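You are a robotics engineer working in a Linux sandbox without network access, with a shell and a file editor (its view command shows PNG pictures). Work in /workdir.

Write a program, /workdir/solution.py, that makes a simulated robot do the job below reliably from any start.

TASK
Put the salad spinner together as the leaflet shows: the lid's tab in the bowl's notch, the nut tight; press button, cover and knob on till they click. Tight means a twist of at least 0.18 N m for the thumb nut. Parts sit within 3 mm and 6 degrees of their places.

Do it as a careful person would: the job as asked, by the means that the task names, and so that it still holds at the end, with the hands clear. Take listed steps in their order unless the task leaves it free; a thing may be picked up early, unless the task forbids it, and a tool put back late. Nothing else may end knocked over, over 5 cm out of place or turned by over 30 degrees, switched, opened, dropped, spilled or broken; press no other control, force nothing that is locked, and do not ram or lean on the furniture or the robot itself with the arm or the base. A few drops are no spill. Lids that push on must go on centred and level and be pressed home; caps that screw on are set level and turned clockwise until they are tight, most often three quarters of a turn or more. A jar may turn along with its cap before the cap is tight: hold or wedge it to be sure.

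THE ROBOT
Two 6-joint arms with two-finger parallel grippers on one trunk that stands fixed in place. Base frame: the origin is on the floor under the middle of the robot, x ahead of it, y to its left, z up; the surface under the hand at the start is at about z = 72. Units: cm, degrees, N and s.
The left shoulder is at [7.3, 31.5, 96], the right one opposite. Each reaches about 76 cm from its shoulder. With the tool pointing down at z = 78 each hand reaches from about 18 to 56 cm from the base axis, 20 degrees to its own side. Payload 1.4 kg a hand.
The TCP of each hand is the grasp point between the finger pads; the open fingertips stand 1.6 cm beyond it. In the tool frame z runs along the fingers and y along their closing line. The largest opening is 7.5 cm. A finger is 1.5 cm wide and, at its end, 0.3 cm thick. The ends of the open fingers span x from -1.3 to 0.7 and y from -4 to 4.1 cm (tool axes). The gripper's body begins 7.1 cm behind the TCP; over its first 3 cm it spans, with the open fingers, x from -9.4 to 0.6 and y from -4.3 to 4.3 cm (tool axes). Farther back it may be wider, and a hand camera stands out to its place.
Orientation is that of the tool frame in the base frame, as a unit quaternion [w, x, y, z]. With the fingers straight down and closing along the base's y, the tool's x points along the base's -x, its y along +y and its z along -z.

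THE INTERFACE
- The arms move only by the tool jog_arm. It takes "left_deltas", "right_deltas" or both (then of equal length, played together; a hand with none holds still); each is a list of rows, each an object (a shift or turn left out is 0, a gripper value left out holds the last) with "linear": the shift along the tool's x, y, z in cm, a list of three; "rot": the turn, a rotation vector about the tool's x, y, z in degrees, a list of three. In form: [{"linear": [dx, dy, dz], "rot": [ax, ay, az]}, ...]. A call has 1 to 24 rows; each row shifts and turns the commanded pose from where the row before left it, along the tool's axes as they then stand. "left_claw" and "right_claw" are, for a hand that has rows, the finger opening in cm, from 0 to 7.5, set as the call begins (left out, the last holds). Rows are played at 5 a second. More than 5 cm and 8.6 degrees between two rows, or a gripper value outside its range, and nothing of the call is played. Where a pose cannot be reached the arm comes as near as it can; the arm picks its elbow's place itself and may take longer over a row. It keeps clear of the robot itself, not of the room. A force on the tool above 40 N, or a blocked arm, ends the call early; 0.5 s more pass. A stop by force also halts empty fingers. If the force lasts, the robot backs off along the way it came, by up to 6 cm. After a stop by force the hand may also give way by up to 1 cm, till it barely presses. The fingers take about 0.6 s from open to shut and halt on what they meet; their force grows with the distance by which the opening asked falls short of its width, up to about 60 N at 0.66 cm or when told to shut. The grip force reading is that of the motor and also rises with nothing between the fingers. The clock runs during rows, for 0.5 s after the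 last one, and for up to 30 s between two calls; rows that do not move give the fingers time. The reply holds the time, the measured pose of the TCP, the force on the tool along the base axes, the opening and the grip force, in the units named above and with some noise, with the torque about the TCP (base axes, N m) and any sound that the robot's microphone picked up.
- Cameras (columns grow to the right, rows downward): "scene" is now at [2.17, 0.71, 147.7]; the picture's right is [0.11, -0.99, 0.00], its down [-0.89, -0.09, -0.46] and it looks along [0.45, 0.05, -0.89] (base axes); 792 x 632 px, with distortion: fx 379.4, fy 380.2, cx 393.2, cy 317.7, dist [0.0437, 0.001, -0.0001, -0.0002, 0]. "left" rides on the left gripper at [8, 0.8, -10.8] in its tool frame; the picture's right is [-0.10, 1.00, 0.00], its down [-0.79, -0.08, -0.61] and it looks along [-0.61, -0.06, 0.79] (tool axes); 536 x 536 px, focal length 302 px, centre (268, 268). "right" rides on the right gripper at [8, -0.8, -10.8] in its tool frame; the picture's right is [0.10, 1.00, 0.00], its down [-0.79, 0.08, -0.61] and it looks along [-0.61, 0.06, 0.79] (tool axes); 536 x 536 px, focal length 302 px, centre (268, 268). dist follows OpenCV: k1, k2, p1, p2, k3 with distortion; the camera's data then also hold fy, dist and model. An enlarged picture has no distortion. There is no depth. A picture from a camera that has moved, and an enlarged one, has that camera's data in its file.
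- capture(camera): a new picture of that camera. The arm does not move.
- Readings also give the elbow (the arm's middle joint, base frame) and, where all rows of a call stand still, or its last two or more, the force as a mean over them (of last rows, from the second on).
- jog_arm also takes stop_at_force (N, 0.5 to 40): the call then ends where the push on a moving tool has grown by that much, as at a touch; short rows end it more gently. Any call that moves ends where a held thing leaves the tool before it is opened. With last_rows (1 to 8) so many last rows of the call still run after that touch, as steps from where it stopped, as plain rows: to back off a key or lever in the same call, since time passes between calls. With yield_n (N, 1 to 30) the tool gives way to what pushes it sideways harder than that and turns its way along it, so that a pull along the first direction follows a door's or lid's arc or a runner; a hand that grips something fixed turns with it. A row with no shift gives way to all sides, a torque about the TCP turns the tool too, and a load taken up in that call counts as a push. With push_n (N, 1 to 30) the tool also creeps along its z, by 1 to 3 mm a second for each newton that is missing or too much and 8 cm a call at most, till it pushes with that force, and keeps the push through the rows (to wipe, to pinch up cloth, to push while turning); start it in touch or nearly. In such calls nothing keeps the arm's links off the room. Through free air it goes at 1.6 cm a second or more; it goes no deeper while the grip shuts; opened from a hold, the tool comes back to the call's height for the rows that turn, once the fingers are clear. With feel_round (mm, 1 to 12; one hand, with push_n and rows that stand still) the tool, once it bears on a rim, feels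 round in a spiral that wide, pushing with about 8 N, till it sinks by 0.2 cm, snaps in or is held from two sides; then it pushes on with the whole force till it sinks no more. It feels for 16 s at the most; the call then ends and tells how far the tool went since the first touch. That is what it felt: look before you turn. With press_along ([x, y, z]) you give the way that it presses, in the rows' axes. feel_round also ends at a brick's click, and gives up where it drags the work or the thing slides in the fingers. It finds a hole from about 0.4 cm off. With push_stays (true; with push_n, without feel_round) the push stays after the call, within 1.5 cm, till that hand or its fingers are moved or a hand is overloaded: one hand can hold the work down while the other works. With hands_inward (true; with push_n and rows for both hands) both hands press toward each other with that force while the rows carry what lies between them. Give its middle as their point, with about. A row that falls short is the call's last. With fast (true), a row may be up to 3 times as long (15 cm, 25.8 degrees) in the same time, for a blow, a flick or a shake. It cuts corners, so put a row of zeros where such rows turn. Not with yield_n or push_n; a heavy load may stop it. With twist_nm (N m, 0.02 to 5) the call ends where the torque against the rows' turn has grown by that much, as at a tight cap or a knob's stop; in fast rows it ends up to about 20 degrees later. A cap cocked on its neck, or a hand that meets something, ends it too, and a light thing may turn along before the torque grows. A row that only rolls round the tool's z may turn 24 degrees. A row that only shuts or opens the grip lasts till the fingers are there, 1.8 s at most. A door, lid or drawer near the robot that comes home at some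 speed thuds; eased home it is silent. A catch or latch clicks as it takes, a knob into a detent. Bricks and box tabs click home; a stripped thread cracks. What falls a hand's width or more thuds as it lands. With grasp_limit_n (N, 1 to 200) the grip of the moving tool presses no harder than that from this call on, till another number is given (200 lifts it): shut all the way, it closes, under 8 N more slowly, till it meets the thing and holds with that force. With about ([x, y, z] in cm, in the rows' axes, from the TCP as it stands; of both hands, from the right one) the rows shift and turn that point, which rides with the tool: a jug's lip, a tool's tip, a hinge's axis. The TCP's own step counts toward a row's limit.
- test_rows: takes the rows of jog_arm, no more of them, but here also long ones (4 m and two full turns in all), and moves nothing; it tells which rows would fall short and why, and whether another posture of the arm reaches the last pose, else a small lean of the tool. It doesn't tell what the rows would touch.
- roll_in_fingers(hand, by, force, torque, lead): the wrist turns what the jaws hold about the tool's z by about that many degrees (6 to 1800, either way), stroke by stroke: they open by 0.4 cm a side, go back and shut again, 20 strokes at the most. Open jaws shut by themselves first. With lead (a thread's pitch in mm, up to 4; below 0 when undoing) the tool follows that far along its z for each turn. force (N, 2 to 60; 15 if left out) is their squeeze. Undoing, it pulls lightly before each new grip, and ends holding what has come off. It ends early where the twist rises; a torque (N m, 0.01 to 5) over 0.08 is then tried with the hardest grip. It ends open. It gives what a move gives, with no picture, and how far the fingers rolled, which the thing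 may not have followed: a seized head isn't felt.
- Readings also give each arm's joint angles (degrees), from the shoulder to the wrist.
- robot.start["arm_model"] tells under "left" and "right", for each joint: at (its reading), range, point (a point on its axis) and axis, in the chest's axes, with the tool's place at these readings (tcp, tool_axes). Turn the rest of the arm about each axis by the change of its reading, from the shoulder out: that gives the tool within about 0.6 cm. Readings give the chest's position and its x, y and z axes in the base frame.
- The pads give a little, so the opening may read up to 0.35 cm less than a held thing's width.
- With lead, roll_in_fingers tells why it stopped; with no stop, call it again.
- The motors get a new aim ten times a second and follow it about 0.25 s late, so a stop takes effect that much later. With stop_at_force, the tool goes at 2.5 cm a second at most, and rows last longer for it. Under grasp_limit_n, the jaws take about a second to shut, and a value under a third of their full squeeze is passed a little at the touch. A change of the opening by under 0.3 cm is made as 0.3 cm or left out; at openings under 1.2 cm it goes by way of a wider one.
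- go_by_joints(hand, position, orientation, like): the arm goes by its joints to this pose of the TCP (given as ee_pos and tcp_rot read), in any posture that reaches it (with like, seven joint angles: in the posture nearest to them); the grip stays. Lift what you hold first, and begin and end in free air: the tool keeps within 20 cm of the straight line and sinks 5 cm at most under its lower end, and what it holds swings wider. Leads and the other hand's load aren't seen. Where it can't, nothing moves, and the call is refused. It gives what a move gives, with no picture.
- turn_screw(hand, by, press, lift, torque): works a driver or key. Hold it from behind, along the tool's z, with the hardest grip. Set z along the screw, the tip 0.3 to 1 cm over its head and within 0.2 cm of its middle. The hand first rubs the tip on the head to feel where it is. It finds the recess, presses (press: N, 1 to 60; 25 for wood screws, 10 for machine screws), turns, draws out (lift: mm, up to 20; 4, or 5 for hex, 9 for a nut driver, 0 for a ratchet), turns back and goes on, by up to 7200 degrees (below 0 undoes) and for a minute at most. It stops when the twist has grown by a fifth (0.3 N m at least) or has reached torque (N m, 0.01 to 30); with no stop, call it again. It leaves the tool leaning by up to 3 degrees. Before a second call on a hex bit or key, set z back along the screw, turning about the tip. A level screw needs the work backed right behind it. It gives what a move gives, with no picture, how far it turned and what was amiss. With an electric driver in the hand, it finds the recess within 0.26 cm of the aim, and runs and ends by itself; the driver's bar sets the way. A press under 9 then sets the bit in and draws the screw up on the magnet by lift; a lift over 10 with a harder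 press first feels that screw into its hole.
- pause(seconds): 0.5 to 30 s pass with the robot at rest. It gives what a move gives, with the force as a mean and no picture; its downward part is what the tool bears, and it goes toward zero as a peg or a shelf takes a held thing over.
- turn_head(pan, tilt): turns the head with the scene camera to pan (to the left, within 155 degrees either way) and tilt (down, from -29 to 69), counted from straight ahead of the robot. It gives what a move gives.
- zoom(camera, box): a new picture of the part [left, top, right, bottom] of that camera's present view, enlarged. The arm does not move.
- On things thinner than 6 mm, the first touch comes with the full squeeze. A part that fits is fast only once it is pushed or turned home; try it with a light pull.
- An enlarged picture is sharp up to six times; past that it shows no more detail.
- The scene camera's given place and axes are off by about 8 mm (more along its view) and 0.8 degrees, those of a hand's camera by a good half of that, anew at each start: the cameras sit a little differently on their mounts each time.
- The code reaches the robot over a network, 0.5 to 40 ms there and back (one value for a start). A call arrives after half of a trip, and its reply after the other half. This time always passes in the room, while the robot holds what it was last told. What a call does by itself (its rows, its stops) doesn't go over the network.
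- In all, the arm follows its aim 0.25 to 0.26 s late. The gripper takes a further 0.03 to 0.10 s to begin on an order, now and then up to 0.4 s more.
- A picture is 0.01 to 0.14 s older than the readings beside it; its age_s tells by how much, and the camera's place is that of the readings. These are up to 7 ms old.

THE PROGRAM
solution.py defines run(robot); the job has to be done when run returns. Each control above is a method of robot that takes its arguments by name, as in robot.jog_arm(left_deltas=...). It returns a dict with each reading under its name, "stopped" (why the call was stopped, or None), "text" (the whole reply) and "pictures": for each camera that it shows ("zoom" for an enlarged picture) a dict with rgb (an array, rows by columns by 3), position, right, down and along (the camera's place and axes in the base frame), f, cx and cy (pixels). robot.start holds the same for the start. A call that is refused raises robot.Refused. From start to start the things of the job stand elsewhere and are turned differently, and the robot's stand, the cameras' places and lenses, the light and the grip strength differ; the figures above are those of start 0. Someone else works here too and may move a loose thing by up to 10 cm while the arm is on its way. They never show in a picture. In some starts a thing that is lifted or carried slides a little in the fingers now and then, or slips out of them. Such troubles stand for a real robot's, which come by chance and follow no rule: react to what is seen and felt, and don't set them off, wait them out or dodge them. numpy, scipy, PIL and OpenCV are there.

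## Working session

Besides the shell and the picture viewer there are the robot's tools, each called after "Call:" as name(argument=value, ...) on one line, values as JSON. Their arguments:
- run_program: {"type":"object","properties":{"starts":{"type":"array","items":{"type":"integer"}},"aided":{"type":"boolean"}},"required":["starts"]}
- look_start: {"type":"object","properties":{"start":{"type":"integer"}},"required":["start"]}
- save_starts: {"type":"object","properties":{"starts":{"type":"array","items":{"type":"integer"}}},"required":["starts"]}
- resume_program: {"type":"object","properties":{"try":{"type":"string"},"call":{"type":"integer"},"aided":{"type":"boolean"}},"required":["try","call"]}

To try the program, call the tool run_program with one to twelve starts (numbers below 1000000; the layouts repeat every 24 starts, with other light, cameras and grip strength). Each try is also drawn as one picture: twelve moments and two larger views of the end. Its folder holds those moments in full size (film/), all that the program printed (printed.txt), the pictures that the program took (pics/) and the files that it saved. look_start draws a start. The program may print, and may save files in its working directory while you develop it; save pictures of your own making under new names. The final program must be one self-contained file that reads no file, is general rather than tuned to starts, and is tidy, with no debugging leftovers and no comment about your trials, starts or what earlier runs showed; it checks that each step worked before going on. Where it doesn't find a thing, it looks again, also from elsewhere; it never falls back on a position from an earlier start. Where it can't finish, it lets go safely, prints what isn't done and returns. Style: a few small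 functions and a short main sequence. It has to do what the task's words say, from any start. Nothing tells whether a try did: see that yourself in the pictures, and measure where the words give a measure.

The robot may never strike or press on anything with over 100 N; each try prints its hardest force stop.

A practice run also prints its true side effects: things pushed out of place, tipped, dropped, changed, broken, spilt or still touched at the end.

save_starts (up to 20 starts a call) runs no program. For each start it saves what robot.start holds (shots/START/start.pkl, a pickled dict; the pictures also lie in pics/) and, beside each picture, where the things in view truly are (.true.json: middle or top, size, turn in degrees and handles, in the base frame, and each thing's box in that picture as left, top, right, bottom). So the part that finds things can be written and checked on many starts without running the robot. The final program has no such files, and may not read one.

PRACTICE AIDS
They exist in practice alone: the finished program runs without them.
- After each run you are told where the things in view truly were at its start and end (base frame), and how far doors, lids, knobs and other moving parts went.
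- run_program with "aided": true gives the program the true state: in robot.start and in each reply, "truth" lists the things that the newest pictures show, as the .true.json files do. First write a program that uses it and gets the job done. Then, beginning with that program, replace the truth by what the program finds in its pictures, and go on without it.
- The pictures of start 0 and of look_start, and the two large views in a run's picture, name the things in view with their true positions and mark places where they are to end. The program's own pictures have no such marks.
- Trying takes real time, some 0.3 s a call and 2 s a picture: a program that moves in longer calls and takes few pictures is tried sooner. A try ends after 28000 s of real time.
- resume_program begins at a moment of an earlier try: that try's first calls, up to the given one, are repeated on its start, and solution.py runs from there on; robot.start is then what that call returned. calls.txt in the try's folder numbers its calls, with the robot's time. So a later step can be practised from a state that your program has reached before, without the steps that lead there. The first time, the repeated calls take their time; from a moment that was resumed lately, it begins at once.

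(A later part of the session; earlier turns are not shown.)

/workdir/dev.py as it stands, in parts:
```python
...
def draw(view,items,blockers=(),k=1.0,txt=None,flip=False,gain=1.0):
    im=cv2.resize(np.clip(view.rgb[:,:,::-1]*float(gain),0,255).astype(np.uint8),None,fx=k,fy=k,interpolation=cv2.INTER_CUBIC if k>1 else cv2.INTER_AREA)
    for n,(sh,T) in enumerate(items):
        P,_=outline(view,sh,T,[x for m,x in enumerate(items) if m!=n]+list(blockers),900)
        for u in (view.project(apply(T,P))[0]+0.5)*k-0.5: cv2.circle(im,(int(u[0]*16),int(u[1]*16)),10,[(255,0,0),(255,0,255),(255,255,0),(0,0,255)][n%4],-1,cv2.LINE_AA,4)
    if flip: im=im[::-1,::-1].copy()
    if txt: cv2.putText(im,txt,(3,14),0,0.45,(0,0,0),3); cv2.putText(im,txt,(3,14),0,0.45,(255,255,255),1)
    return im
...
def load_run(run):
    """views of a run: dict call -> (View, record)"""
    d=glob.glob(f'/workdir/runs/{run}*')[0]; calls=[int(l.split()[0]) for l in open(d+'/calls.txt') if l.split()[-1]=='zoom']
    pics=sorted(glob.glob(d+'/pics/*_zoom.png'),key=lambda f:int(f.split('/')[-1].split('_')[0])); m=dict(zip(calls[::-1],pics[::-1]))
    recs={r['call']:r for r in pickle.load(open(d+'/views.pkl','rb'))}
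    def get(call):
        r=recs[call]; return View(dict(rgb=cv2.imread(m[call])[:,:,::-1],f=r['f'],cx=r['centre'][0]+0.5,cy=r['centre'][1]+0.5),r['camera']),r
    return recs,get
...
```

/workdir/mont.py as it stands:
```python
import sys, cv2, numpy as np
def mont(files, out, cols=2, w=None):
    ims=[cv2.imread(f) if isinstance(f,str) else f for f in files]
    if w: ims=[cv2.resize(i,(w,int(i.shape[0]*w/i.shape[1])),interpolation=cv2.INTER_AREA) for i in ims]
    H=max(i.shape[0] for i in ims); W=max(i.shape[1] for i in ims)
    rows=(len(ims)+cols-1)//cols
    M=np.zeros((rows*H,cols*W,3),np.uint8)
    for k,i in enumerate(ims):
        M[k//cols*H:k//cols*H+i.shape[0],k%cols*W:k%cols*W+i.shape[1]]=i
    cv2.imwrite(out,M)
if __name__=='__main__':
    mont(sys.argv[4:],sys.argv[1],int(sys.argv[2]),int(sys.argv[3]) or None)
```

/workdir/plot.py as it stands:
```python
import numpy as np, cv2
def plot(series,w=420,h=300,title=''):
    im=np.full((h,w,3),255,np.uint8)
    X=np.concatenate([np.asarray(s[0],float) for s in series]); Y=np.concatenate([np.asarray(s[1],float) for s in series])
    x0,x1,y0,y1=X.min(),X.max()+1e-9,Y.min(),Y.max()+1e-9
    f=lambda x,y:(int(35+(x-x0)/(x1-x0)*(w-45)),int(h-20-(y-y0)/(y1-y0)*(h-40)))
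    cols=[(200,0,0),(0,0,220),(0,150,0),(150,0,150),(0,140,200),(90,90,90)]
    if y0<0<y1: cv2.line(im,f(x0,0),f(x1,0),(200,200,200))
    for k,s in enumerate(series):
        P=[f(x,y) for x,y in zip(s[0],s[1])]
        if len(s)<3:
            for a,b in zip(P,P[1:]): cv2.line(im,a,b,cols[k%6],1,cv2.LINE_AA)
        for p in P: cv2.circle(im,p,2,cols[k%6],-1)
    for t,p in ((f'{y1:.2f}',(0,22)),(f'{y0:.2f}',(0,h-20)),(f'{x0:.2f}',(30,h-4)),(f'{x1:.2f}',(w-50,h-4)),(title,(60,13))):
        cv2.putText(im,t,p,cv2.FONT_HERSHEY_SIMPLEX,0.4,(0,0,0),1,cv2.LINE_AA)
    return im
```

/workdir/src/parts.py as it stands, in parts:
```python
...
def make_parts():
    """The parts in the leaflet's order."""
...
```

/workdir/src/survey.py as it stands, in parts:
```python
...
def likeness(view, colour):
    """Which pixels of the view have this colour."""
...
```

```bash
cd /workdir && cat src/parts.py src/vis.py && cat an72.py an73.py
```

```text
TABLE, BOARD, THREAD = 72.0, 72.8, 0.75
# Windows of hue, saturation and brightness (as a multiple of the picture's median).
COLOURS = {'white': ((-99, 199), (-1, 55), (1.12, 9)), 'black': ((-99, 199), (-1, 100), (0, 0.58)),
           'green': ((35, 68), (100, 999), (0.3, 9)), 'yellow': ((17.5, 30), (165, 999), (0.4, 9)),
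           'orange': ((7, 16.5), (172, 999), (0.5, 9)), 'red': ((-8, 6), (140, 999), (0.4, 9))}
SPOKES = {'drive plate': 8, 'small gear': 12, 'large gear': 24}
# Turns after which a part looks nearly, but not quite, the same.
TWINS = {'drive plate': (0, 45), 'lid': (0, -8, 8), 'small gear': (0, 30, 60), 'large gear': range(0, 90, 15),
         'cover': (0, 180)}
# Tilts from which the squat parts right themselves when let go.
SWAY = {'bush': 36, 'small gear': 38, 'large gear': 42, 'crank': 70, 'nut': 36}
# The thickness of the hollow parts.
WALLS = {'bowl': 0.5, 'basket': 0.5}
ROUND = range(0, 360, 15)


def grips_of(name, holds):
    """The tool poses, in a part's frame, in which it can be held; their widths; and what each costs."""
    grips = []
    for rank, (points, headings, width) in enumerate(holds):
        # Fingers that lean far would catch the small gear's teeth before its short hub.
        leans = range(-30, 31, 5) if name == 'small gear' and width < 2 else range(-180, 180, 5)
        for point, heading in zip(np.broadcast_to(points, (len(headings), 3)), headings):
            for lean in leans:
                depth = np.interp(abs(lean), (45, 65, 115, 135), (0, 0.55, 0.55, 0.1))
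                grips.append((hand_pose(point, heading, lean) @ pose(depth * UP - TIP), width, 0.6 * rank))
    if name == 'knob':
        grips += [(pose(SHAPES[name].middle) @ turn(z=spin) @ turn(x=side) @ hand_pose(UP, 0, 0), 3.3, 0.6)
                  for spin in range(0, 360, 10) for side in (90, -90)]
    return [np.array(column) for column in zip(*grips)]


class Part:
    """What is known of a part.

    blob: core radius, outer radius and height of its patch of colour;
    period: the turn that leaves it unchanged (0 if it is round);
    leaning, lying: the tilts at which it may be found on an edge or on its side;
    holds: (point where the fingertips may cross it, headings of the hand, width), best first;
    mate, seat: the part that carries it, and its origin in that part's frame;
    gates: heights over the seat where it must be centred, and how well;
    drop: how far over the seat it may be let go; play: how far it may be turned and still go on."""

    def __init__(self, name, colour=None, blob=None, period=0, leaning=(), lying=(), holds=(), mate=None, seat=None,
                 gates=(), drop=0.1, play=0):
        self.name, self.shape, self.colour, self.blob = name, SHAPES[name], colour, blob
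        self.period, self.leaning, self.lying, self.grips = period, leaning, lying, grips_of(name, holds)
        self.mate, self.seat, self.gates, self.drop, self.play = mate, seat, gates, drop, play
        self.big = self.shape.radius > 6
        self.pose, self.placed, self.fast, self.tight = None, False, False, False

    def points(self):
        return apply(self.pose, self.shape.points)

    def middle(self):
        return apply(self.pose, self.shape.middle)

    def attitudes(self):
        """The ways it may be turned as it lies about."""
        spins = np.arange(3) * 120 / SPOKES[self.name] if self.name in SPOKES else np.arange(0, self.period or 1, 15)
        flat = [turn(y=angle) @ turn(z=spin) for angle in ([0] if self.big else [0, 180]) for spin in spins]
        leaning = [turn(z=a) @ turn(y=angle) @ turn(z=spin - a) for angle in self.leaning
                   for a in range(0, 360, 60 if angle < 25 else 30) for spin in spins]
        step, rolls = (30, spins) if self.period < 360 else (10, (0, 90, 180, 270))
        lying = [turn(z=a) @ turn(y=angle) @ turn(z=roll) for angle in self.lying
                 for a in range(0, 360, step) for roll in rolls]
        return flat + leaning + lying

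    def odds(self, T):
        """Parts mostly stand upright."""
        if tilt(T) < 4 or self.name == 'knob':
            return 1.0
        return 0.85 if self.name == 'crank' and tilt(T) > 40 else 0.96

    def twin(self, T, like):
        """Of the poses that look the same as T, the one nearest to another."""
        spin = -yaw_of(inv(like) @ T)
        return T @ turn(z=self.period * round(spin / self.period) if self.period else spin)

    def shun(self, grip):
        """Make grips turned like this one, which went wrong, a worse choice."""
        grips, _, ranks = self.grips
        ranks += 0.7 * ((grips[:, :3, :3] * grip[:3, :3]).sum((1, 2)) > 2.85)

    def shun_width(self, width):
        """Make the hold of this width a worse choice: a board's edge, say, may keep the fingers from it."""
        _, widths, ranks = self.grips
        ranks += 0.8 * (widths == width)
        ranks -= ranks.min()


def make_parts():
    """The parts in the leaflet's order."""
    rim = [[apply(turn(z=a), (0, y, z)) for a in ROUND for y in (8.22, -8.22)] for z in (6.45, 6.7)]
    parts = [
        Part('bowl'),
        Part('basket', 'green', (7.0, 15.0, 4.0),
             holds=[(points, np.repeat(ROUND, 2), 0.46) for points in rim],
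             mate='bowl', seat=(0, 0, 0.9), gates=[(9.0, 0.5), (1.9, 0.15)], drop=1.3),
        Part('drive plate', 'white', (7.0, 13.0, 1.7), period=90,
             holds=[((0, 0, 1.0), ROUND, 1.54), ((0, 0, 1.7), ROUND, 1.54), ((0, 0, 2.9), ROUND, 0.8)],
             mate='bowl', seat=(0, 0, 8.72), gates=[(2.3, 0.25), (0.8, 0.12)], drop=0.2, play=1),
        Part('lid', 'white', (8.0, 14.0, 1.8), period=360,
             holds=[((*AXLE, 2.0), ROUND, 0.76), ((*AXLE, 3.2), ROUND, 0.76), ((*BOSS, 0.5), ROUND, 3.0)],
             mate='bowl', seat=(0, 0, 10.29), gates=[(3.0, 0.25), (0.7, 0.1)], drop=0.03, play=1),
        Part('bush', 'black', (1.7, 3.5, 1.2), leaning=(20, 40), lying=(90,),
             holds=[((0, 0, 0.7), ROUND, 3.2), ((0, 0, 0.95), ROUND, 3.2)],
             mate='lid', seat=(0, 0, -0.6), gates=[(3.05, 0.12), (1.65, 0.1)], drop=0.3),
        Part('small gear', 'yellow', (1.3, 3.0, 1.2), period=90, leaning=(20, 38), lying=(113, 90, 70),
             holds=[((0, 0, 0.42), ROUND, 2.6), ((0, 0, 0.6), ROUND, 2.6), ((0, 0, 1.15), ROUND, 1.76)],
             mate='drive plate', seat=(0, 0, 2.45), gates=[(1.55, 0.04)], drop=0.3, play=10),
        Part('large gear', 'orange', (2.5, 5.0, 1.5), period=90, leaning=(17,), lying=(120,),
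             holds=[((0, 0, 1.4), ROUND, 2.04), ((0, 0, 1.9), ROUND, 2.04), ((0, 0, 0.45), ROUND, 4.85)],
             mate='lid', seat=(*AXLE, 0.85), gates=[(4.63, 0.06), (1.1, 0.1)], drop=0.2, play=3),
        Part('button', 'red', (1.6, 3.5, 1.6), leaning=(30, 100), lying=(73,),
             holds=[((0, 0, 1.85), ROUND, 2.8)],
             mate='lid', seat=(*BOSS, 0.02), gates=[(1.38, 0.1)], drop=0.3),
        Part('cover', 'green', (4.0, 8.0, 2.5), period=360, leaning=(9,), lying=(90,),
             holds=[((0, 0, 1.5), (0, 180), 5.8), ((0, 0, 2.1), (0, 180), 5.8)],
             mate='lid', seat=(AXLE[0] - 1.41, 0, 0), gates=[(5.5, 0.4), (2.6, 0.2), (1.75, 0.1), (0.6, 0.06)],
             drop=0.05, play=0.3),
        Part('crank', 'white', (2.2, 6.0, 1.2), period=360, leaning=(18,), lying=(90, 163),
             holds=[((*PIN, 1.2), ROUND, 0.8), ((*PIN, 1.5), ROUND, 0.8), ((0.6, 0, 0.45), (0, 180), 2.8)],
             mate='large gear', seat=(0, 0, 2.6), gates=[(2.05, 0.15), (0.9, 0.04)], drop=0.05, play=6),
        Part('nut', 'black', (1.5, 3.5, 1.2), leaning=(18, 35), lying=(90,),
             holds=[((0, 0, 0.45), ROUND, 2.6), ((0, 0, 0.7), ROUND, 2.6)],
             mate='lid', seat=(*AXLE, 4.37 + THREAD), gates=[(0.4, 0.06)], drop=0.05),
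        Part('knob', 'green', (1.6, 3.8, 1.7), leaning=(60, 110), lying=(86,),
             holds=[((0, 0, 1.2), ROUND, 2.4), ((0, 0, 1.8), ROUND, 2.4)],
             mate='crank', seat=(*PIN, 0.9), gates=[(1.7, 0.08)], drop=0.6)]
    return {part.name: part for part in parts}


# ---------------------------------------------------------------- shapes and edge fitting

class Shape:
    """Solids given as capped lofts (rings x points x 3, bottom up, anticlockwise), with their edges."""

    def __init__(self, *lofts):
        self.lofts = lofts
        ends, normals, triangles = [], [], []
        for loft in lofts:
            caps = loft[[0, -1]].mean(1, keepdims=True).repeat(loft.shape[1], axis=1)
            a = np.concatenate([caps[:1], loft, caps[1:]])
            b = np.roll(a, -1, axis=1)
            n = unit(np.cross(b[1:] - a[:-1], a[1:] - b[:-1]))
            ends += [np.stack([a[1:-1], b[1:-1]], 2), np.stack([a[1:-2], a[2:-1]], 2)]
            normals += [np.stack([n[:-1], n[1:]], 2), np.stack([np.roll(n, 1, axis=1), n], 2)[1:-1]]
            triangles += [np.stack([a[1:-1], b[1:-1], b[2:]], 2), np.stack([a[:-2], b[1:-1], a[1:-1]], 2)]
        self.ends = np.concatenate([e.reshape(-1, 2, 3) for e in ends])
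        self.normals = np.concatenate([n.reshape(-1, 2, 3) for n in normals])
        self.triangles = np.concatenate([t.reshape(-1, 3, 3) for t in triangles])
        self.sharp = (self.normals[:, 0] * self.normals[:, 1]).sum(1) < 0.82
        self.points = np.concatenate([loft.reshape(-1, 3) for loft in lofts])
        self.middle = (self.points.min(0) + self.points.max(0)) / 2
        self.radius = np.linalg.norm(self.points - self.middle, axis=1).max()


def loft(*rings, at=(0, 0)):
    """Rings are pairs of a flat outline and its height."""
    return np.array([np.c_[np.add(outline, at), np.full(len(outline), z)] for outline, z in rings])


def circle(radius, n=40):
    a = np.arange(n) * 2 * np.pi / n
    return np.reshape(radius, (-1, 1)) * np.c_[np.cos(a), np.sin(a)]


def lathe(*profile, at=(0, 0), n=40):
    return loft(*[(circle(r, n), z) for r, z in profile], at=at)


def prism(outline, bottom, top, at=(0, 0)):
    return loft((outline, bottom), (outline, top), at=at)


def oblong(length, width, corner=0.0):
    signs = np.array([[1, 1], [-1, 1], [-1, -1], [1, -1]])
    centres = signs * [length / 2 - corner, width / 2 - corner]
    if not corner:
        return centres
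    arcs = circle(corner, 24)
    return np.concatenate([c + np.roll(arcs, -6 * k, axis=0)[:7] for k, c in enumerate(centres)])


def cog(teeth, flank, phase=0.0):
    """Outline of a gear; the flank lists (radius, half width) from root to tip."""
    half = [(r, np.arcsin(w / r)) for r, w in flank]
    tooth = np.array([(r, -a) for r, a in half] + half[::-1])
    a = (np.arange(teeth)[:, None] * 2 * np.pi / teeth + tooth[:, 1] + np.radians(phase)).ravel()
    return np.tile(tooth[:, 0], teeth)[:, None] * np.c_[np.cos(a), np.sin(a)]


class View:
    """A picture without distortion, and the pose of its camera."""

    def __init__(self, picture, camera=None):
        self.rgb = np.ascontiguousarray(picture['rgb'])
        self.f, self.centre = picture['f'], np.array([picture['cx'], picture['cy']]) - 0.5
        self.size = np.array(self.rgb.shape[1::-1])
        self.camera = camera_pose(picture) if camera is None else camera
        self.eye = self.camera[:3, 3]
        self.smooth = cv2.GaussianBlur(self.rgb.astype(np.float32), (0, 0), 0.8)

    def moved(self, T):
        self.camera = T @ self.camera
        self.eye = self.camera[:3, 3]
        return self

    def project(self, points):
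        p = (points - self.eye) @ self.camera[:3, :3]
        depth = np.maximum(p[..., 2], 0.5)
        return p[..., :2] / depth[..., None] * self.f + self.centre, depth

    def seen_at(self, point, z):
        """Where the line of sight to the point comes to this height."""
        ray = unit(point - self.eye)
        return self.eye + ray * (z - self.eye[2]) / min(ray[2], -0.02)

    def sample(self, pixels):
        xy = pixels.astype(np.float32)
        return cv2.remap(self.smooth, xy[..., 0], xy[..., 1], cv2.INTER_LINEAR, borderMode=cv2.BORDER_REPLICATE)


def camera_pose(picture):
    axes = np.array([picture['right'], picture['down'], picture['along']], float).T
    return pose(picture['position'], Rotation.from_matrix(axes).as_matrix())


def cross2(a, b):
    return a[..., 0] * b[..., 1] - a[..., 1] * b[..., 0]


def hidden(view, points, triangles):
    """Which points lie behind any of the triangles."""
    uv, depth = view.project(points)
    corners, depths = view.project(triangles)
    area = cross2(corners[:, 1] - corners[:, 0], corners[:, 2] - corners[:, 0])
    corners, depths, area = corners[area < -1e-6], depths[area < -1e-6], area[area < -1e-6]
    low, high = corners.min(1), corners.max(1)
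    u, v = uv[:, :1], uv[:, 1:]
    i, j = np.nonzero((u >= low[:, 0]) & (u <= high[:, 0]) & (v >= low[:, 1]) & (v <= high[:, 1]))
    d = corners[j] - uv[i, None]
    share = cross2(d[:, [1, 2, 0]], d[:, [2, 0, 1]]) / area[j, None]
    covered = (share >= 0).all(1) & ((share / depths[j]).sum(1) * (depth[i] - 0.02) > 1)
    return np.bincount(i[covered], minlength=len(points)) > 0


def outline(view, shape, T, blockers=(), count=700):
    """Points of the shape's creases and contours that the view shows, and their directions."""
    eye = apply(inv(T), view.eye)
    facing = (shape.normals * (eye - shape.ends[:, :1])).sum(2) > 0
    edges = np.nonzero((facing[:, 0] != facing[:, 1]) | (shape.sharp & facing.any(1)))[0]
    uv = view.project(apply(T, shape.ends[edges]))[0]
    near = ((uv.max(1) > 0) & (uv.min(1) < view.size)).all(1)
    length = np.minimum(np.linalg.norm(uv[:, 1] - uv[:, 0], axis=1), 400) * near + 1e-9
    total = np.cumsum(length)
    steps = np.arange(0.5, count) * total[-1] / count
    k = np.searchsorted(total, steps)
    edges, share = edges[k], (total[k] - steps) / length[k]
    along = shape.ends[edges, 1] - shape.ends[edges, 0]
    points = shape.ends[edges, 0] + along * share[:, None]
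    lifted = apply(T, points + 0.012 * unit(shape.normals[edges].sum(1)))
    uv = view.project(lifted)[0]
    seen = ((uv > 3) & (uv < view.size - 4)).all(1)
    for body, place in [*blockers, (shape, T)]:
        seen[seen] = ~hidden(view, lifted[seen], apply(place, body.triangles))
    return points[seen], unit(along[seen])


def edge_offsets(view, points, along, reach):
    """For each point: the edge's normal in the picture, the way to the likeliest edge, its clarity."""
    uv = view.project(points)[0]
    tangent = unit(view.project(points + 0.01 * along)[0] - uv)
    normal = tangent[:, ::-1] * [1, -1]
    step = max(0.7, reach / 10)
    way = np.arange(-int(2.5 * reach / step) - 3, int(2.5 * reach / step) + 4) * step
    line = uv[:, None] + way[:, None] * normal[:, None]
    sides = [view.sample(line + k * (1.5 + step) * tangent[:, None]) for k in (-1, 0, 1)]
    colour = sum(sides) / 3
    rise = np.linalg.norm(colour[:, 2:] - colour[:, :-2], axis=2) / (2 * step) ** 0.6
    slant = np.linalg.norm(sides[2] - sides[0], axis=2)[:, 2:-2] / (2 * step) ** 0.6
    before, peak, after = rise[:, :-2], rise[:, 1:-1], rise[:, 2:]
    contrast = np.maximum(peak - 0.4 * slant, 0) / (1.2 + 0.012 * colour[:, 2:-2].mean(2))
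    clarity = contrast ** 2 / (contrast ** 2 + 1) * ((peak > before) & (peak >= after))
    way = way[2:-2] + 0.5 * step * (after - before) / np.maximum(2 * peak - before - after, 1e-6)
    best = np.argmax(clarity * np.exp(-0.5 * (way / reach) ** 2), axis=1)
    rows = np.arange(len(uv))
    return normal, np.where(clarity[rows, best] > 0, way[rows, best], 0), clarity[rows, best]


def pixel_slopes(view, points, normal, pivot):
    """How far the points move along their normals for a shift, and a turn about the pivot."""
    p = (points - view.eye) @ view.camera[:3, :3]
    g = np.c_[normal, -(normal * p[:, :2]).sum(1) / p[:, 2]] * (view.f / p[:, 2:]) @ view.camera[:3, :3].T
    return np.c_[g, np.cross(points - pivot, g) * np.radians(1)]


def fit(view, shape, T, blockers=(), reach=(12, 6, 3, 1.5), doubt=(1.0, 10.0), count=700):
    """Draw the pose onto the picture's edges. Gives the share of edges that match, and the pose.

    The doubt (cm and degrees, or one for each base axis) tells how far the first pose may be off."""
    stiffness = np.repeat(1 / np.square(doubt), 6 // len(doubt))
    gone, score = np.zeros(6), 0.0
    for span in reach:
        local, along = outline(view, shape, T, blockers, count)
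        if len(local) < 12:
            return 0.0, T
        for _ in range(3):
            points, pivot = apply(T, local), apply(T, shape.middle)
            normal, way, clarity = edge_offsets(view, points, along @ T[:3, :3].T, span)
            slopes, step = pixel_slopes(view, points, normal, pivot), np.zeros(6)
            for scale in (span, 0.6 * span, 0.35 * span):
                weight = clarity / (1 + ((way - slopes @ step) / scale) ** 2) ** 2 / (2 * span) ** 2
                step = np.linalg.solve(slopes.T @ (slopes * weight[:, None]) + np.diag(stiffness),
                                       slopes.T @ (weight * way) - stiffness * gone)
            T, gone = nudged(T, step, pivot), gone + step
        score = np.mean(clarity * np.exp(-0.5 * ((way - slopes @ step) / (0.6 * span)) ** 2))
    return float(score), T


def edge_maps(view, shrink, liking=None):
    """Clarity of edges in a shrunken picture, one spread map for each of eight directions."""
    small = cv2.resize(view.smooth, None, fx=1 / shrink, fy=1 / shrink, interpolation=cv2.INTER_AREA)
    gx, gy = cv2.Sobel(small, -1, 1, 0) / 4, cv2.Sobel(small, -1, 0, 1) / 4
    xx, yy, xy = (gx * gx).sum(2), (gy * gy).sum(2), (gx * gy).sum(2)
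    clarity = (xx + yy) / (xx + yy + (3 + 0.08 * small.mean(2)) ** 2)
    if liking is not None:
        clarity *= 0.5 + 0.5 * cv2.dilate(cv2.resize(liking.astype(np.float32), small.shape[1::-1]), np.ones((3, 3)))
    angle = np.arctan2(2 * xy, xx - yy)
    maps = [clarity * np.maximum(np.cos(angle - k * np.pi / 4), 0) ** 2 for k in range(8)]
    return np.array([cv2.GaussianBlur(cv2.dilate(m.astype(np.float32), np.ones((3, 3))), (0, 0), 1.0) for m in maps])


def search(view, shape, guesses, slack, liking=None, blockers=(), keep=5, doubt=(1.5, 15.0)):
    """Slide each guess up to slack (cm) across the picture, and fit the best. Gives (score, pose), best first."""
    depth = view.project(apply(guesses[0], shape.middle))[1]
    shrink = max(1.5, shape.radius * view.f / depth / 30)
    span = int(slack * view.f / depth / shrink) + 1
    maps = np.pad(edge_maps(view, shrink, liking), ((0, 0), (span, span + 2), (span, span + 2)))
    windows = np.lib.stride_tricks.sliding_window_view(maps, (2 * span + 1, 2 * span + 1), axis=(1, 2))
    found = []
    for T in guesses:
        local, along = outline(view, shape, T, blockers, 160)
        if len(local) < 10:
            continue
        points = apply(T, local)
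        uv = view.project(points)[0]
        way = view.project(points + 0.01 * along @ T[:3, :3].T)[0] - uv
        direction = np.round(np.arctan2(way[:, 0], -way[:, 1]) * 8 / np.pi).astype(int) % 8
        u, v = (uv / shrink).astype(int).T
        scores = windows[direction, v, u].mean(0)
        down, right = np.array(np.unravel_index(scores.argmax(), scores.shape)) - span
        found.append((scores.max(), pose(view.camera[:3, :2] @ [right, down] * shrink * depth / view.f) @ T))
    found.sort(key=first, reverse=True)
    reach = np.geomspace(2.5 * shrink, 1.8, 4)
    fits = [fit(view, shape, T, blockers, reach, doubt, 350) for T in [T for _, T in found[:keep]] + guesses[:1]]
    return sorted(fits, key=first, reverse=True)
from dev import *
parts=make_parts(); part=parts['basket']
recs,get=load_run('070_start184')
for c,spot in ((100,[60.3,-1.5,76]),(102,[60.3,-1.5,76]),(102,[58,-1.5,76]),(102,[62,1,76]),(102,[61,-3.5,76]),(110,[57,-6.3,76]),(114,[59.4,-6,76]),(124,[54.9,6.9,76]),(128,[63,4.8,76])):
    view,r=get(c); t=time.time(); s,T=locate_fallen(view,part,np.array(spot)); print(c,'%.2f'%s,dp(T),apply(T,part.shape.middle),'%.1f s'%(time.time()-t))
recs,get=load_run('064_start174'); part=parts['lid']
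for c in (189,195,199,229):
    view,r=get(c); T0=r['items'][0][1]; spot=view.seen_at(T0[:3,3],73.8)+[1,-1,0]
    t=time.time(); s,T=locate_fallen(view,part,spot); print(c,r['name'],dp(T0),'%.2f'%s,dp(T),'%.1f s'%(time.time()-t))
# false fits: the lid on the bowl with the plate in it
view,r=get(228); s,T=locate_fallen(view,part,view.seen_at(r['items'][0][1][:3,3],73.8)); print('false lid on plate %.2f'%s,dp(T))
view,r=get(229); s,T=locate_fallen(view,parts['drive plate'],view.seen_at(r['items'][0][1][:3,3],73.8)); print('false plate on lid %.2f'%s,dp(T))
view,r=get(121); print(r['name']); 
for n in ('drive plate','lid'):
    s,T=locate_fallen(view,parts[n],view.seen_at(r['items'][0][1][:3,3]+[0,0,7],73.8)); print('false',n,'on bowl %.2f'%s,dp(T))
from dev import *
exec(open("src/scene.py").read()+open("src/job.py").read())
def dbg(*a,**k): print(*a)
dbg_pose=dp
def load_scene(run,name):
    ck=state(run,name); sc=Scene.__new__(Scene); sc.parts=make_parts(); sc.arms=[]
    for s in ck['arms']:
        a=Arm.__new__(Arm); vars(a).update(s); a.load=None; sc.arms.append(a)
    for n,s in ck['parts'].items(): vars(sc.parts[n]).update(s)
    sc.bowl,sc.lid,sc.crank=[sc.parts[n] for n in ('bowl','lid','crank')]; sc.head=Head.__new__(Head); sc.head.pose=ck['head'][0]; sc.facing=ck['facing']
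    return sc
if __name__=='__main__':
  sc=load_scene('070_start184','survey'); part=sc.parts['basket']
  recs,get=load_run('070_start184'); view,r=get(100); spot=np.array([60.3,-1.5,76]); step=20
  att=[turn(z=a)@turn(y=t)@turn(z=-a) for t in range(step,181,step) for a in np.linspace(0,360,int(360/step*np.sin(np.radians(t)))+1,endpoint=False)]
  part.attitudes=lambda: att
  s,T=locate(view,part,spot,(72.4,),(2,15)); pickle.dump(T,open('v/T184.pkl','wb')); part.pose=T
  pl=sc.planner(part,sc.seats(part)); m=pl.direct(T)
  print(m and (m.cost,m.arm.side,apply(m.grip,TIP),apply(T@m.grip,TIP),(T@m.grip)[:3,:3],m.arm.joints(T@m.grip),m.arm.joints(m.goal@m.grip),tilt(m.goal@m.grip)))
```

```bash
cd /workdir && cat src/debug.py build.py src/exp_drop.py sm.sh lg.sh; diff <(sed -n 1,2000p runs/070_start185/solution.py) solution.py | head
```

```text
import pickle, time, base64, os, traceback
np.set_printoptions(precision=2, suppress=True, linewidth=220)
DBG = dict(level=LEVEL_VALUE, t=0.0, calls=0, views=[], moves=[], robot=None, t0=time.time(), stop=STOP_VALUE, log=open('log.txt', 'w'))


def dbg(*args, level=1):
    if level <= DBG['level']:
        print('%4d %4.0f' % (DBG['calls'], DBG['t']), *[('%.2f' % a if isinstance(a, float) else a) for a in args], flush=True, file=DBG['log'])


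def dbg_pose(T):
    return '(%.2f %.2f %.2f t%.1f y%.1f)' % (*T[:3, 3], tilt(T), yaw_of(T))


def dbg_reply(arm, reply):
    DBG['moves'].append(dict(call=DBG['calls'], side=arm.side, aim=inverse(arm.side, arm.aim), q=arm.q, load=arm.load and arm.load.name,
                             **{k[len(arm.side) + 1:]: v for k, v in reply.items() if k.startswith(arm.side + '_')}))


def dbg_view(name, view, items, blockers=(), only=True):
    if not only:
        return
    small = view.rgb[:, :, ::-1].copy()
    for n, (sh, T) in enumerate(items):
        P, _ = outline(view, sh, T, [x for m, x in enumerate(items) if m != n] + list(blockers), 350)
        for u in view.project(apply(T, P))[0]:
            cv2.circle(small, (int(u[0] * 16), int(u[1] * 16)), 12, [(255, 0, 0), (255, 0, 255), (255, 255, 0), (0, 0, 255)][n % 4], -1, cv2.LINE_AA, 4)
    text = '%d %s' % (DBG['calls'], name)
    cv2.putText(small, text, (3, 18), 0, 0.6, (0, 0, 0), 3); cv2.putText(small, text, (3, 18), 0, 0.6, (255, 255, 255), 1)
    cv2.imwrite('v%04d_%s.jpg' % (DBG['calls'], name.split(':')[0].replace(' ', '_')), small, [1, 80])
    names = {id(s): n for n, s in SHAPES.items()}
    DBG['views'].append(dict(call=DBG['calls'], name=name, camera=view.camera, f=view.f, centre=view.centre, items=[(names.get(id(s)), T) for s, T in items],
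                             blockers=[(names.get(id(s)), T) for s, T in blockers], arms=[(a.pose, a.opening, a.q) for a in DBG['job'].arms]))


def dbg_truth(*names):
    found = ['%s %s t%s y%s' % (t['name'].split()[-1], t['centre'], t.get('tilt'), t.get('yaw')) for t in DBG['robot'].last.get('truth', []) if any(n in t['name'] for n in names)]
    if found:
        dbg('   TRUTH', ' | '.join(found))


class DbgRobot:
    def __init__(self, robot, start=None):
        self._r, self.start, self.Refused, self.last = robot, start or robot.start, robot.Refused, robot.start

    def __getattr__(self, name):
        f = getattr(self._r, name)

        def call(**kw):
            DBG['calls'] += 1
            r = self.last = f(**kw)
            DBG['t'] = r.get('t', DBG['t'])
            known = ('t:', 'left_', 'right_', 'chest', 'head pan', 'truth')
            extra = [l[:200] for l in r['text'].splitlines() if l.strip() and not l.startswith(known) and not any(w in l for w in ('joints allow', 'stops so far', 'of its own'))]
            if extra:
                dbg('   REPLY', name, extra)
            return r
        return call


def dbg_checkpoint(job, name, move=None):
    start = dict(DBG['robot'].start)
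    start['pictures'] = {k: {**v, 'rgb': v['rgb'].shape} for k, v in start['pictures'].items()}
    start.pop('truth', None); start.pop('arm_model', None); start['text'] = ''
    simple = lambda o: {k: v for k, v in vars(o).items() if k not in ('robot', 'camera', 'reply', 'move', 'load') and isinstance(v, (np.ndarray, float, int, bool, str, type(None)))}
    state = dict(start=start, calls=DBG['calls'], head=(job.head.pose, job.head.camera.f, job.head.camera.centre, job.head.camera.size), arms=[simple(a) for a in job.arms],
                 parts={n: dict(pose=p.pose, placed=p.placed, fast=p.fast, tight=p.tight) for n, p in job.parts.items()}, name=name, facing=job.facing,
                 move=move and (move.arm.load.name, move.arm.side, move.grip, move.width, move.goal, move.start, move.home))
    pickle.dump(state, open('ck_%s.pkl' % name.replace(' ', '_'), 'wb'))
    dbg('== checkpoint', name, 'real %.0f' % (time.time() - DBG['t0']), 'cpu %.0f' % time.process_time())
    if name.replace(' ', '_') == DBG['stop']:
        raise KeyboardInterrupt


def dbg_begin(job):
    DBG['job'] = job


def dbg_main(run_job):
    def run(robot):
        try:
            if RESUME_VALUE:
                state = pickle.loads(base64.b64decode(RESUME_VALUE))
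                start = state['start']
                start['pictures'] = {k: {**v, 'rgb': np.zeros(v['rgb'], np.uint8)} for k, v in start['pictures'].items()}
                r = DBG['robot'] = DbgRobot(robot, start)
                DBG['calls'] = state['calls']
                job = Scene(r)
                job.head = Head.__new__(Head)
                job.head.camera = Camera(r, 'scene', start['pictures']['scene'])
                job.head.pose, job.head.camera.f, job.head.camera.centre, job.head.camera.size = state['head']
                for a, s in zip(job.arms, state['arms']):
                    vars(a).update(s)
                for n, s in state['parts'].items():
                    vars(job.parts[n]).update(s)
                DBG['job'] = job
                job.bowl.placed = True
                job.facing = state.get('facing', -89.0)
                job.move = None
                if state.get('move'):
                    n, side, grip, width, goal, start, home = state['move']
                    arm = job.arms[side == 'right']
                    arm.load, job.move = job.parts[n], Move(0, arm, grip, width, start, goal, home)
                    arm.move = job.move
                    if 'experiment' not in globals():
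                        put(job, arm.load, job.move) if home else lay(job, arm, goal)
                        job.park(arm)
                        dbg_checkpoint(job, n)
                (experiment if 'experiment' in globals() else assemble)(job)
            else:
                DBG['robot'] = DbgRobot(robot)
                run_job(DBG['robot'])
        except KeyboardInterrupt:
            print('stopped early')
        except Exception:
            print(traceback.format_exc()[-300:]); dbg(traceback.format_exc())
        finally:
            pickle.dump(DBG['views'], open('views.pkl', 'wb'))
            pickle.dump(DBG['moves'], open('moves.pkl', 'wb'))
            print('real time %.0f s, cpu %.0f s, calls %d' % (time.time() - DBG['t0'], time.process_time(), DBG['calls']))
    return run


run = dbg_main(run)
"""python build.py [final] [level=N] [stop=NAME] [resume=RUN/ck_x.pkl] [exp=FILE]"""
import sys,re,base64,pickle,glob
opt=dict(a.split('=') if '=' in a else (a,1) for a in sys.argv[1:])
text=''.join(open(f'/workdir/src/{k}.py').read() for k in ('kin','vis','models','parts','survey','arm','plan','scene','job'))
if 'final' in opt:
    text=''.join(l for l in text.splitlines(True) if not re.match(r'\s*dbg(_\w+)?\(',l))
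    assert 'dbg' not in text
else:
    res=None
    if 'resume' in opt:
        run,name=opt['resume'].split('/'); f=glob.glob(f'/workdir/runs/{run}*/ck_{name}.pkl')[0]; raw=open(f,'rb').read(); res=base64.b64encode(raw).decode()
        print('resume try',f.split('/')[-2],'call',pickle.loads(raw)['calls'])
    if 'exp' in opt: text+='\n\n'+open(f'/workdir/src/{opt["exp"]}.py').read()
    text+='\n\nRESUME_VALUE = %r\n'%res+open('/workdir/src/debug.py').read().replace('LEVEL_VALUE',str(opt.get('level',1))).replace('STOP_VALUE',repr(opt.get('stop')))
compile(text,'solution','exec'); open('/workdir/solution.py','w').write(text)

def experiment(scene):
    move=scene.move; arm=move.arm; part=arm.load
    drop_in(scene, arm, part, move.goal)
    scene.park(arm)
    print(inspect(scene, part, arm, move.goal))
#!/bin/bash
# sm.sh RUN : one line per start
for d in /workdir/runs/$1_start*; do
echo "$(basename $d): $(awk '/PECK/{n[$4]++} /== checkpoint/&&$5!="held"&&$5!="down"{printf "%s:%d(%d) ",substr($5,1,5),$1-p,n[$5]; p=$1} /MISHAP|STOPPED|Traceback|REFUSED/{printf "!%d ",$1}' $d/log.txt)"
done
#!/bin/bash
# lg.sh RUN [from] [to] : condensed log
awk -v a=${2:-0} -v b=${3:-99999} '$1>=a && $1<=b' /workdir/runs/$1*/log.txt | grep -v "  step\|  lid \|  held \|    peck\|  watch " | cut -c1-${W:-170}
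2000a2001,2105
> def dbg_view(name, view, items, blockers=(), only=True):
>     if not only:
>         return
>     small = view.rgb[:, :, ::-1].copy()
>     for n, (sh, T) in enumerate(items):
>         P, _ = outline(view, sh, T, [x for m, x in enumerate(items) if m != n] + list(blockers), 350)
>         for u in view.project(apply(T, P))[0]:
>             cv2.circle(small, (int(u[0] * 16), int(u[1] * 16)), 12, [(255, 0, 0), (255, 0, 255), (255, 255, 0), (0, 0, 255)][n % 4], -1, cv2.LINE_AA, 4)
>     text = '%d %s' % (DBG['calls'], name)
```

```bash
cd /workdir && cat dev.py && timeout 550 python an72.py 2>&1 | head -9
```

```text
import pickle,sys,glob,json,time,os
_src=lambda *n:exec(compile(''.join(open(f'/workdir/src/{k}.py').read() for k in n),'src','exec'),globals())
_src('kin','vis')
from mont import mont
from plot import plot
np.set_printoptions(precision=2,suppress=True,linewidth=200)
def draw(view,items,blockers=(),k=1.0,txt=None,flip=False,gain=1.0):
    im=cv2.resize(np.clip(view.rgb[:,:,::-1]*float(gain),0,255).astype(np.uint8),None,fx=k,fy=k,interpolation=cv2.INTER_CUBIC if k>1 else cv2.INTER_AREA)
    for n,(sh,T) in enumerate(items):
        P,_=outline(view,sh,T,[x for m,x in enumerate(items) if m!=n]+list(blockers),900)
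        for u in (view.project(apply(T,P))[0]+0.5)*k-0.5: cv2.circle(im,(int(u[0]*16),int(u[1]*16)),10,[(255,0,0),(255,0,255),(255,255,0),(0,0,255)][n%4],-1,cv2.LINE_AA,4)
    if flip: im=im[::-1,::-1].copy()
    if txt: cv2.putText(im,txt,(3,14),0,0.45,(0,0,0),3); cv2.putText(im,txt,(3,14),0,0.45,(255,255,255),1)
    return im
def surveys(): return {int(f.split('start')[1].split('/')[0]):pickle.load(open(f,'rb')) for f in sorted(glob.glob('/workdir/runs/01[012]_start*/log.pkl'))}

NAMES={'bowl':'spinner bowl','basket':'spinner basket','drive plate':'drive plate','lid':'spinner lid','bush':'bearing bush','small gear':'small gear','large gear':'large gear','button':'brake button','cover':'gear cover','crank':'crank arm','nut':'thumb nut','knob':'crank knob'}
ORI={'crank':(-2.6,0,-1.3),'lid':(0,0.2,-2.25),'drive plate':(0,0,-1.55)}
def true_poses(n,t):
    o=pose(ORI.get(n,(0,0,-t['size'][2]/2))); y=t.get('yaw',-90)
    if not t.get('tilt'): return [pose(t['centre'])@turn(z=y)@o]
    out=[]
    for a in range(0,360,15):
        R=turn(z=a)@turn(y=t['tilt']); b=np.arange(0,360,2.0)
        e=[abs(wrap(np.degrees(np.arctan2(*(R@turn(z=k))[1::-1,0]))-y)) for k in b]
        out.append(pose(t['centre'])@R@turn(z=b[np.argmin(e)])@o)
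    return out
def load_run(run):
    """views of a run: dict call -> (View, record)"""
    d=glob.glob(f'/workdir/runs/{run}*')[0]; calls=[int(l.split()[0]) for l in open(d+'/calls.txt') if l.split()[-1]=='zoom']
    pics=sorted(glob.glob(d+'/pics/*_zoom.png'),key=lambda f:int(f.split('/')[-1].split('_')[0])); m=dict(zip(calls[::-1],pics[::-1]))
    recs={r['call']:r for r in pickle.load(open(d+'/views.pkl','rb'))}
    def get(call):
        r=recs[call]; return View(dict(rgb=cv2.imread(m[call])[:,:,::-1],f=r['f'],cx=r['centre'][0]+0.5,cy=r['centre'][1]+0.5),r['camera']),r
    return recs,get
def state(run,name): return pickle.load(open(glob.glob(f'/workdir/runs/{run}*/ck_{name}.pkl')[0],'rb'))
def dp(T): return '(%.2f %.2f %.2f t%.1f y%.1f)' % (*T[:3, 3], tilt(T), yaw_of(T))
_src('models','parts','survey','arm','plan')
100 0.80 (56.49 -2.23 79.68 t63.1 y9.3) [55.2   0.8  81.35] 9.2 s
102 0.45 (49.16 2.94 80.71 t2.0 y-2.3) [49.21  2.82 84.4 ] 8.5 s
102 0.47 (48.55 2.63 81.80 t0.9 y4.8) [48.57  2.57 85.49] 9.2 s
102 0.80 (56.49 -2.23 79.68 t63.1 y-15.8) [55.2   0.8  81.35] 9.1 s
102 0.40 (55.81 -2.87 80.62 t112.1 y-2.2) [56.99  0.34 79.23] 7.0 s
110 0.57 (45.50 1.99 78.18 t75.0 y1.2) [48.3   4.2  79.14] 10.0 s
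114 0.37 (57.64 1.04 80.73 t160.0 y18.4) [58.54  0.16 77.25] 6.4 s
124 0.43 (47.38 -4.06 88.75 t163.4 y-32.5) [47.43 -3.   85.21] 5.5 s
128 0.59 (55.97 4.71 77.14 t93.9 y-6.8) [57.24  1.25 76.89] 7.3 s
```

```bash
cd /workdir && W=200 ./lg.sh 070_start184 50 140 | head -70; ls runs/070_start184 | head -80 | tr '\n' ' '
```

```text
  51   55   track bowl 0.78 [ 0. -0. -0. -0.  0.  0.]
  51   55   mark (54.22 2.83 72.00 t0.0 y-89.7)
  52   55   track bowl 0.78 [ 0.  0. -0. -0.  0.  0.]
  52   55   mark (54.22 2.83 72.00 t0.0 y-89.6)
  55   65   lens 0.89 [ 0.04 -0.49  0.38 -0.12 -0.08  0.06]
  56   65   bowl 0.65 (54.45 2.80 71.56 t1.7 y-87.5)
  56   65    learn right error [-0.23  0.03  0.44  0.31 -1.6 ] offsets [ 0.29 -0.18 -0.11 -1.18 -0.61  0.19 -1.23 -0.49 -0.09]
  59   68   lens 0.88 [-0.    0.    0.   -0.03 -0.07  0.01]
  60   68   bowl 0.67 (54.40 2.45 71.88 t0.1 y-87.0)
  60   68    learn right error [-0.18  0.38  0.11  0.09  0.04] offsets [ 0.65 -0.28 -0.17 -1.15 -0.84 -0.76 -1.22 -0.42 -0.11]
  63   72   lens 0.87 [-0.   -0.    0.   -0.03 -0.08 -0.01]
  64   72   bowl 0.81 (54.27 2.87 72.00 t0.6 y-91.8)
  64   72    learn right error [-0.07  0.    0.01  0.36  0.36] offsets [ 0.55 -0.3  -0.07 -1.13 -0.78 -1.2  -1.23 -0.39 -0.08]
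  68   80   track bowl 0.77 [-0. -0. -0. -0.  0.  0.]
  68   80   mark (54.22 2.83 72.00 t0.0 y-89.6)
  68   80 == checkpoint survey real 221 cpu 36
  69   80   track bowl 0.78 [-0.  0. -0. -0.  0.  0.]
  69   80   mark (54.22 2.83 72.00 t0.0 y-89.6)
  70   80   refind basket 0.88 (58.88 -21.52 72.78 t0.0 y0.6)
  70   80   plan basket right home cost 0.08 q [  0.15  46.15  -4.68 -74.97   0.7    1.13] [ 24.87  58.97 -29.23 -63.1    3.65   5.3 ] grip [-0.66 -8.22  7.74]
  74   91   sight basket 0.89 (58.89 -21.34 72.77 t0.5 y0.8) [ 0.01  0.18 -0.   -0.37 -0.24  0.  ]
  78   96   sight basket 0.84 (58.80 -21.40 72.73 t0.5 y1.8) [-0.08 -0.06 -0.04 -0.11  0.12 -0.  ]
  82  100   sight basket 0.78 (58.82 -21.44 72.75 t0.5 y1.3) [ 0.02 -0.05  0.02  0.04 -0.04  0.  ]
  83  101   at grip [-0.02  0.02 -0.03 -0.15 -1.4  -0.43]
  85  104   gripped 0.48 want 0.46 [-0.1  -0.14 -0.13 -0.78 -1.15 -0.36]
  87  107 == checkpoint held basket real 247 cpu 40
  88  111    REPLY jog_arm ['stopped in row 15 (right hand): the held thing left the tool; the commanded pose is now the measured one']
  88  111   MISHAP basket the right arm stopped in row 15 (right hand): the held thing left the tool; the commanded pose is now the measured one
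  97  124   track bowl 0.60 [ 0.   -0.    0.   -0.01 -0.01  0.  ]
  97  124   mark (54.22 2.83 72.00 t0.0 y-89.5)
  98  124   refind basket 0.05 (57.41 -23.50 71.78 t1.4 y0.6)
 100  124   find basket [60.3 -1.5 76. ] 0.27 (59.64 0.56 70.22 t0.6 y4.5)
 102  124   find basket [60.3 -1.5 76. ] 0.27 (60.75 0.51 69.02 t1.6 y3.2)
 109  135   find basket [ 75.9 -19.8  76. ] 0.24 (75.59 -22.67 71.22 t3.5 y-1.3)
 110  135   find basket [57.  -6.3 76. ] 0.25 (58.28 -3.93 73.45 t3.9 y2.6)
 114  139   find basket [59.4 -6.  76. ] 0.27 (61.13 -3.23 70.46 t3.1 y-2.9)
 123  150   find basket [71.4 14.7 76. ] 0.28 (73.04 11.51 72.02 t4.6 y6.6)
 124  150   find basket [54.9  6.9 76. ] 0.28 (54.28 7.19 72.39 t6.6 y-2.5)
 128  155   find basket [63.   4.8 76. ] 0.18 (62.92 0.57 70.28 t9.6 y-1.8)
 132  163   STOPPED the basket is nowhere to be seen
calls.txt ck_held_basket.pkl ck_survey.pkl film film.png log.txt moves.pkl pics printed.txt solution.py v0008_find_basket.jpg v0010_find_drive_plate.jpg v0012_find_lid.jpg v0014_find_bowl.jpg v0016_find_cover.jpg v0018_find_crank.jpg v0019_find_crank.jpg v0020_find_crank.jpg v0022_find_large_gear.jpg v0024_find_knob.jpg v0026_find_button.jpg v0027_find_button.jpg v0028_find_button.jpg v0030_find_bush.jpg v0032_find_small_gear.jpg v0034_find_nut.jpg v0035_track_bowl.jpg v0038_lens.jpg v0039_bowl.jpg v0042_lens.jpg v0043_bowl.jpg v0046_lens.jpg v0047_bowl.jpg v0051_track_bowl.jpg v0052_track_bowl.jpg v0055_lens.jpg v0056_bowl.jpg v0059_lens.jpg v0060_bowl.jpg v0063_lens.jpg v0064_bowl.jpg v0068_track_bowl.jpg v0069_track_bowl.jpg v0070_refind_basket.jpg v0074_sight_basket.jpg v0078_sight_basket.jpg v0082_sight_basket.jpg v0097_track_bowl.jpg v0098_refind_basket.jpg v0100_find_basket.jpg v0102_find_basket.jpg v0109_find_basket.jpg v0110_find_basket.jpg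 v0114_find_basket.jpg v0123_find_basket.jpg v0124_find_basket.jpg v0128_find_basket.jpg views.pkl 
```

```bash
cd /workdir && cat > an74.py <<'E'
from dev import *
parts=make_parts(); part=parts['basket']
recs,get=load_run('070_start184')
T0=pickle.load(open('v/T184.pkl','rb'))
ims=[]
for c in (100,110,124):
    view,r=get(c); g=likeness(view,'green')
    im=draw(view,[(part.shape,T0)],k=0.6); m=cv2.resize(np.dstack([g*255]*3).astype(np.uint8),im.shape[1::-1])
    im=cv2.resize(im,(420,340)); m=cv2.resize(m,(420,340)); ims.append(np.r_[im,m])
cv2.imwrite('v/a.png',np.concatenate(ims,1))
E
python an74.py
```

```text
(no output)
```

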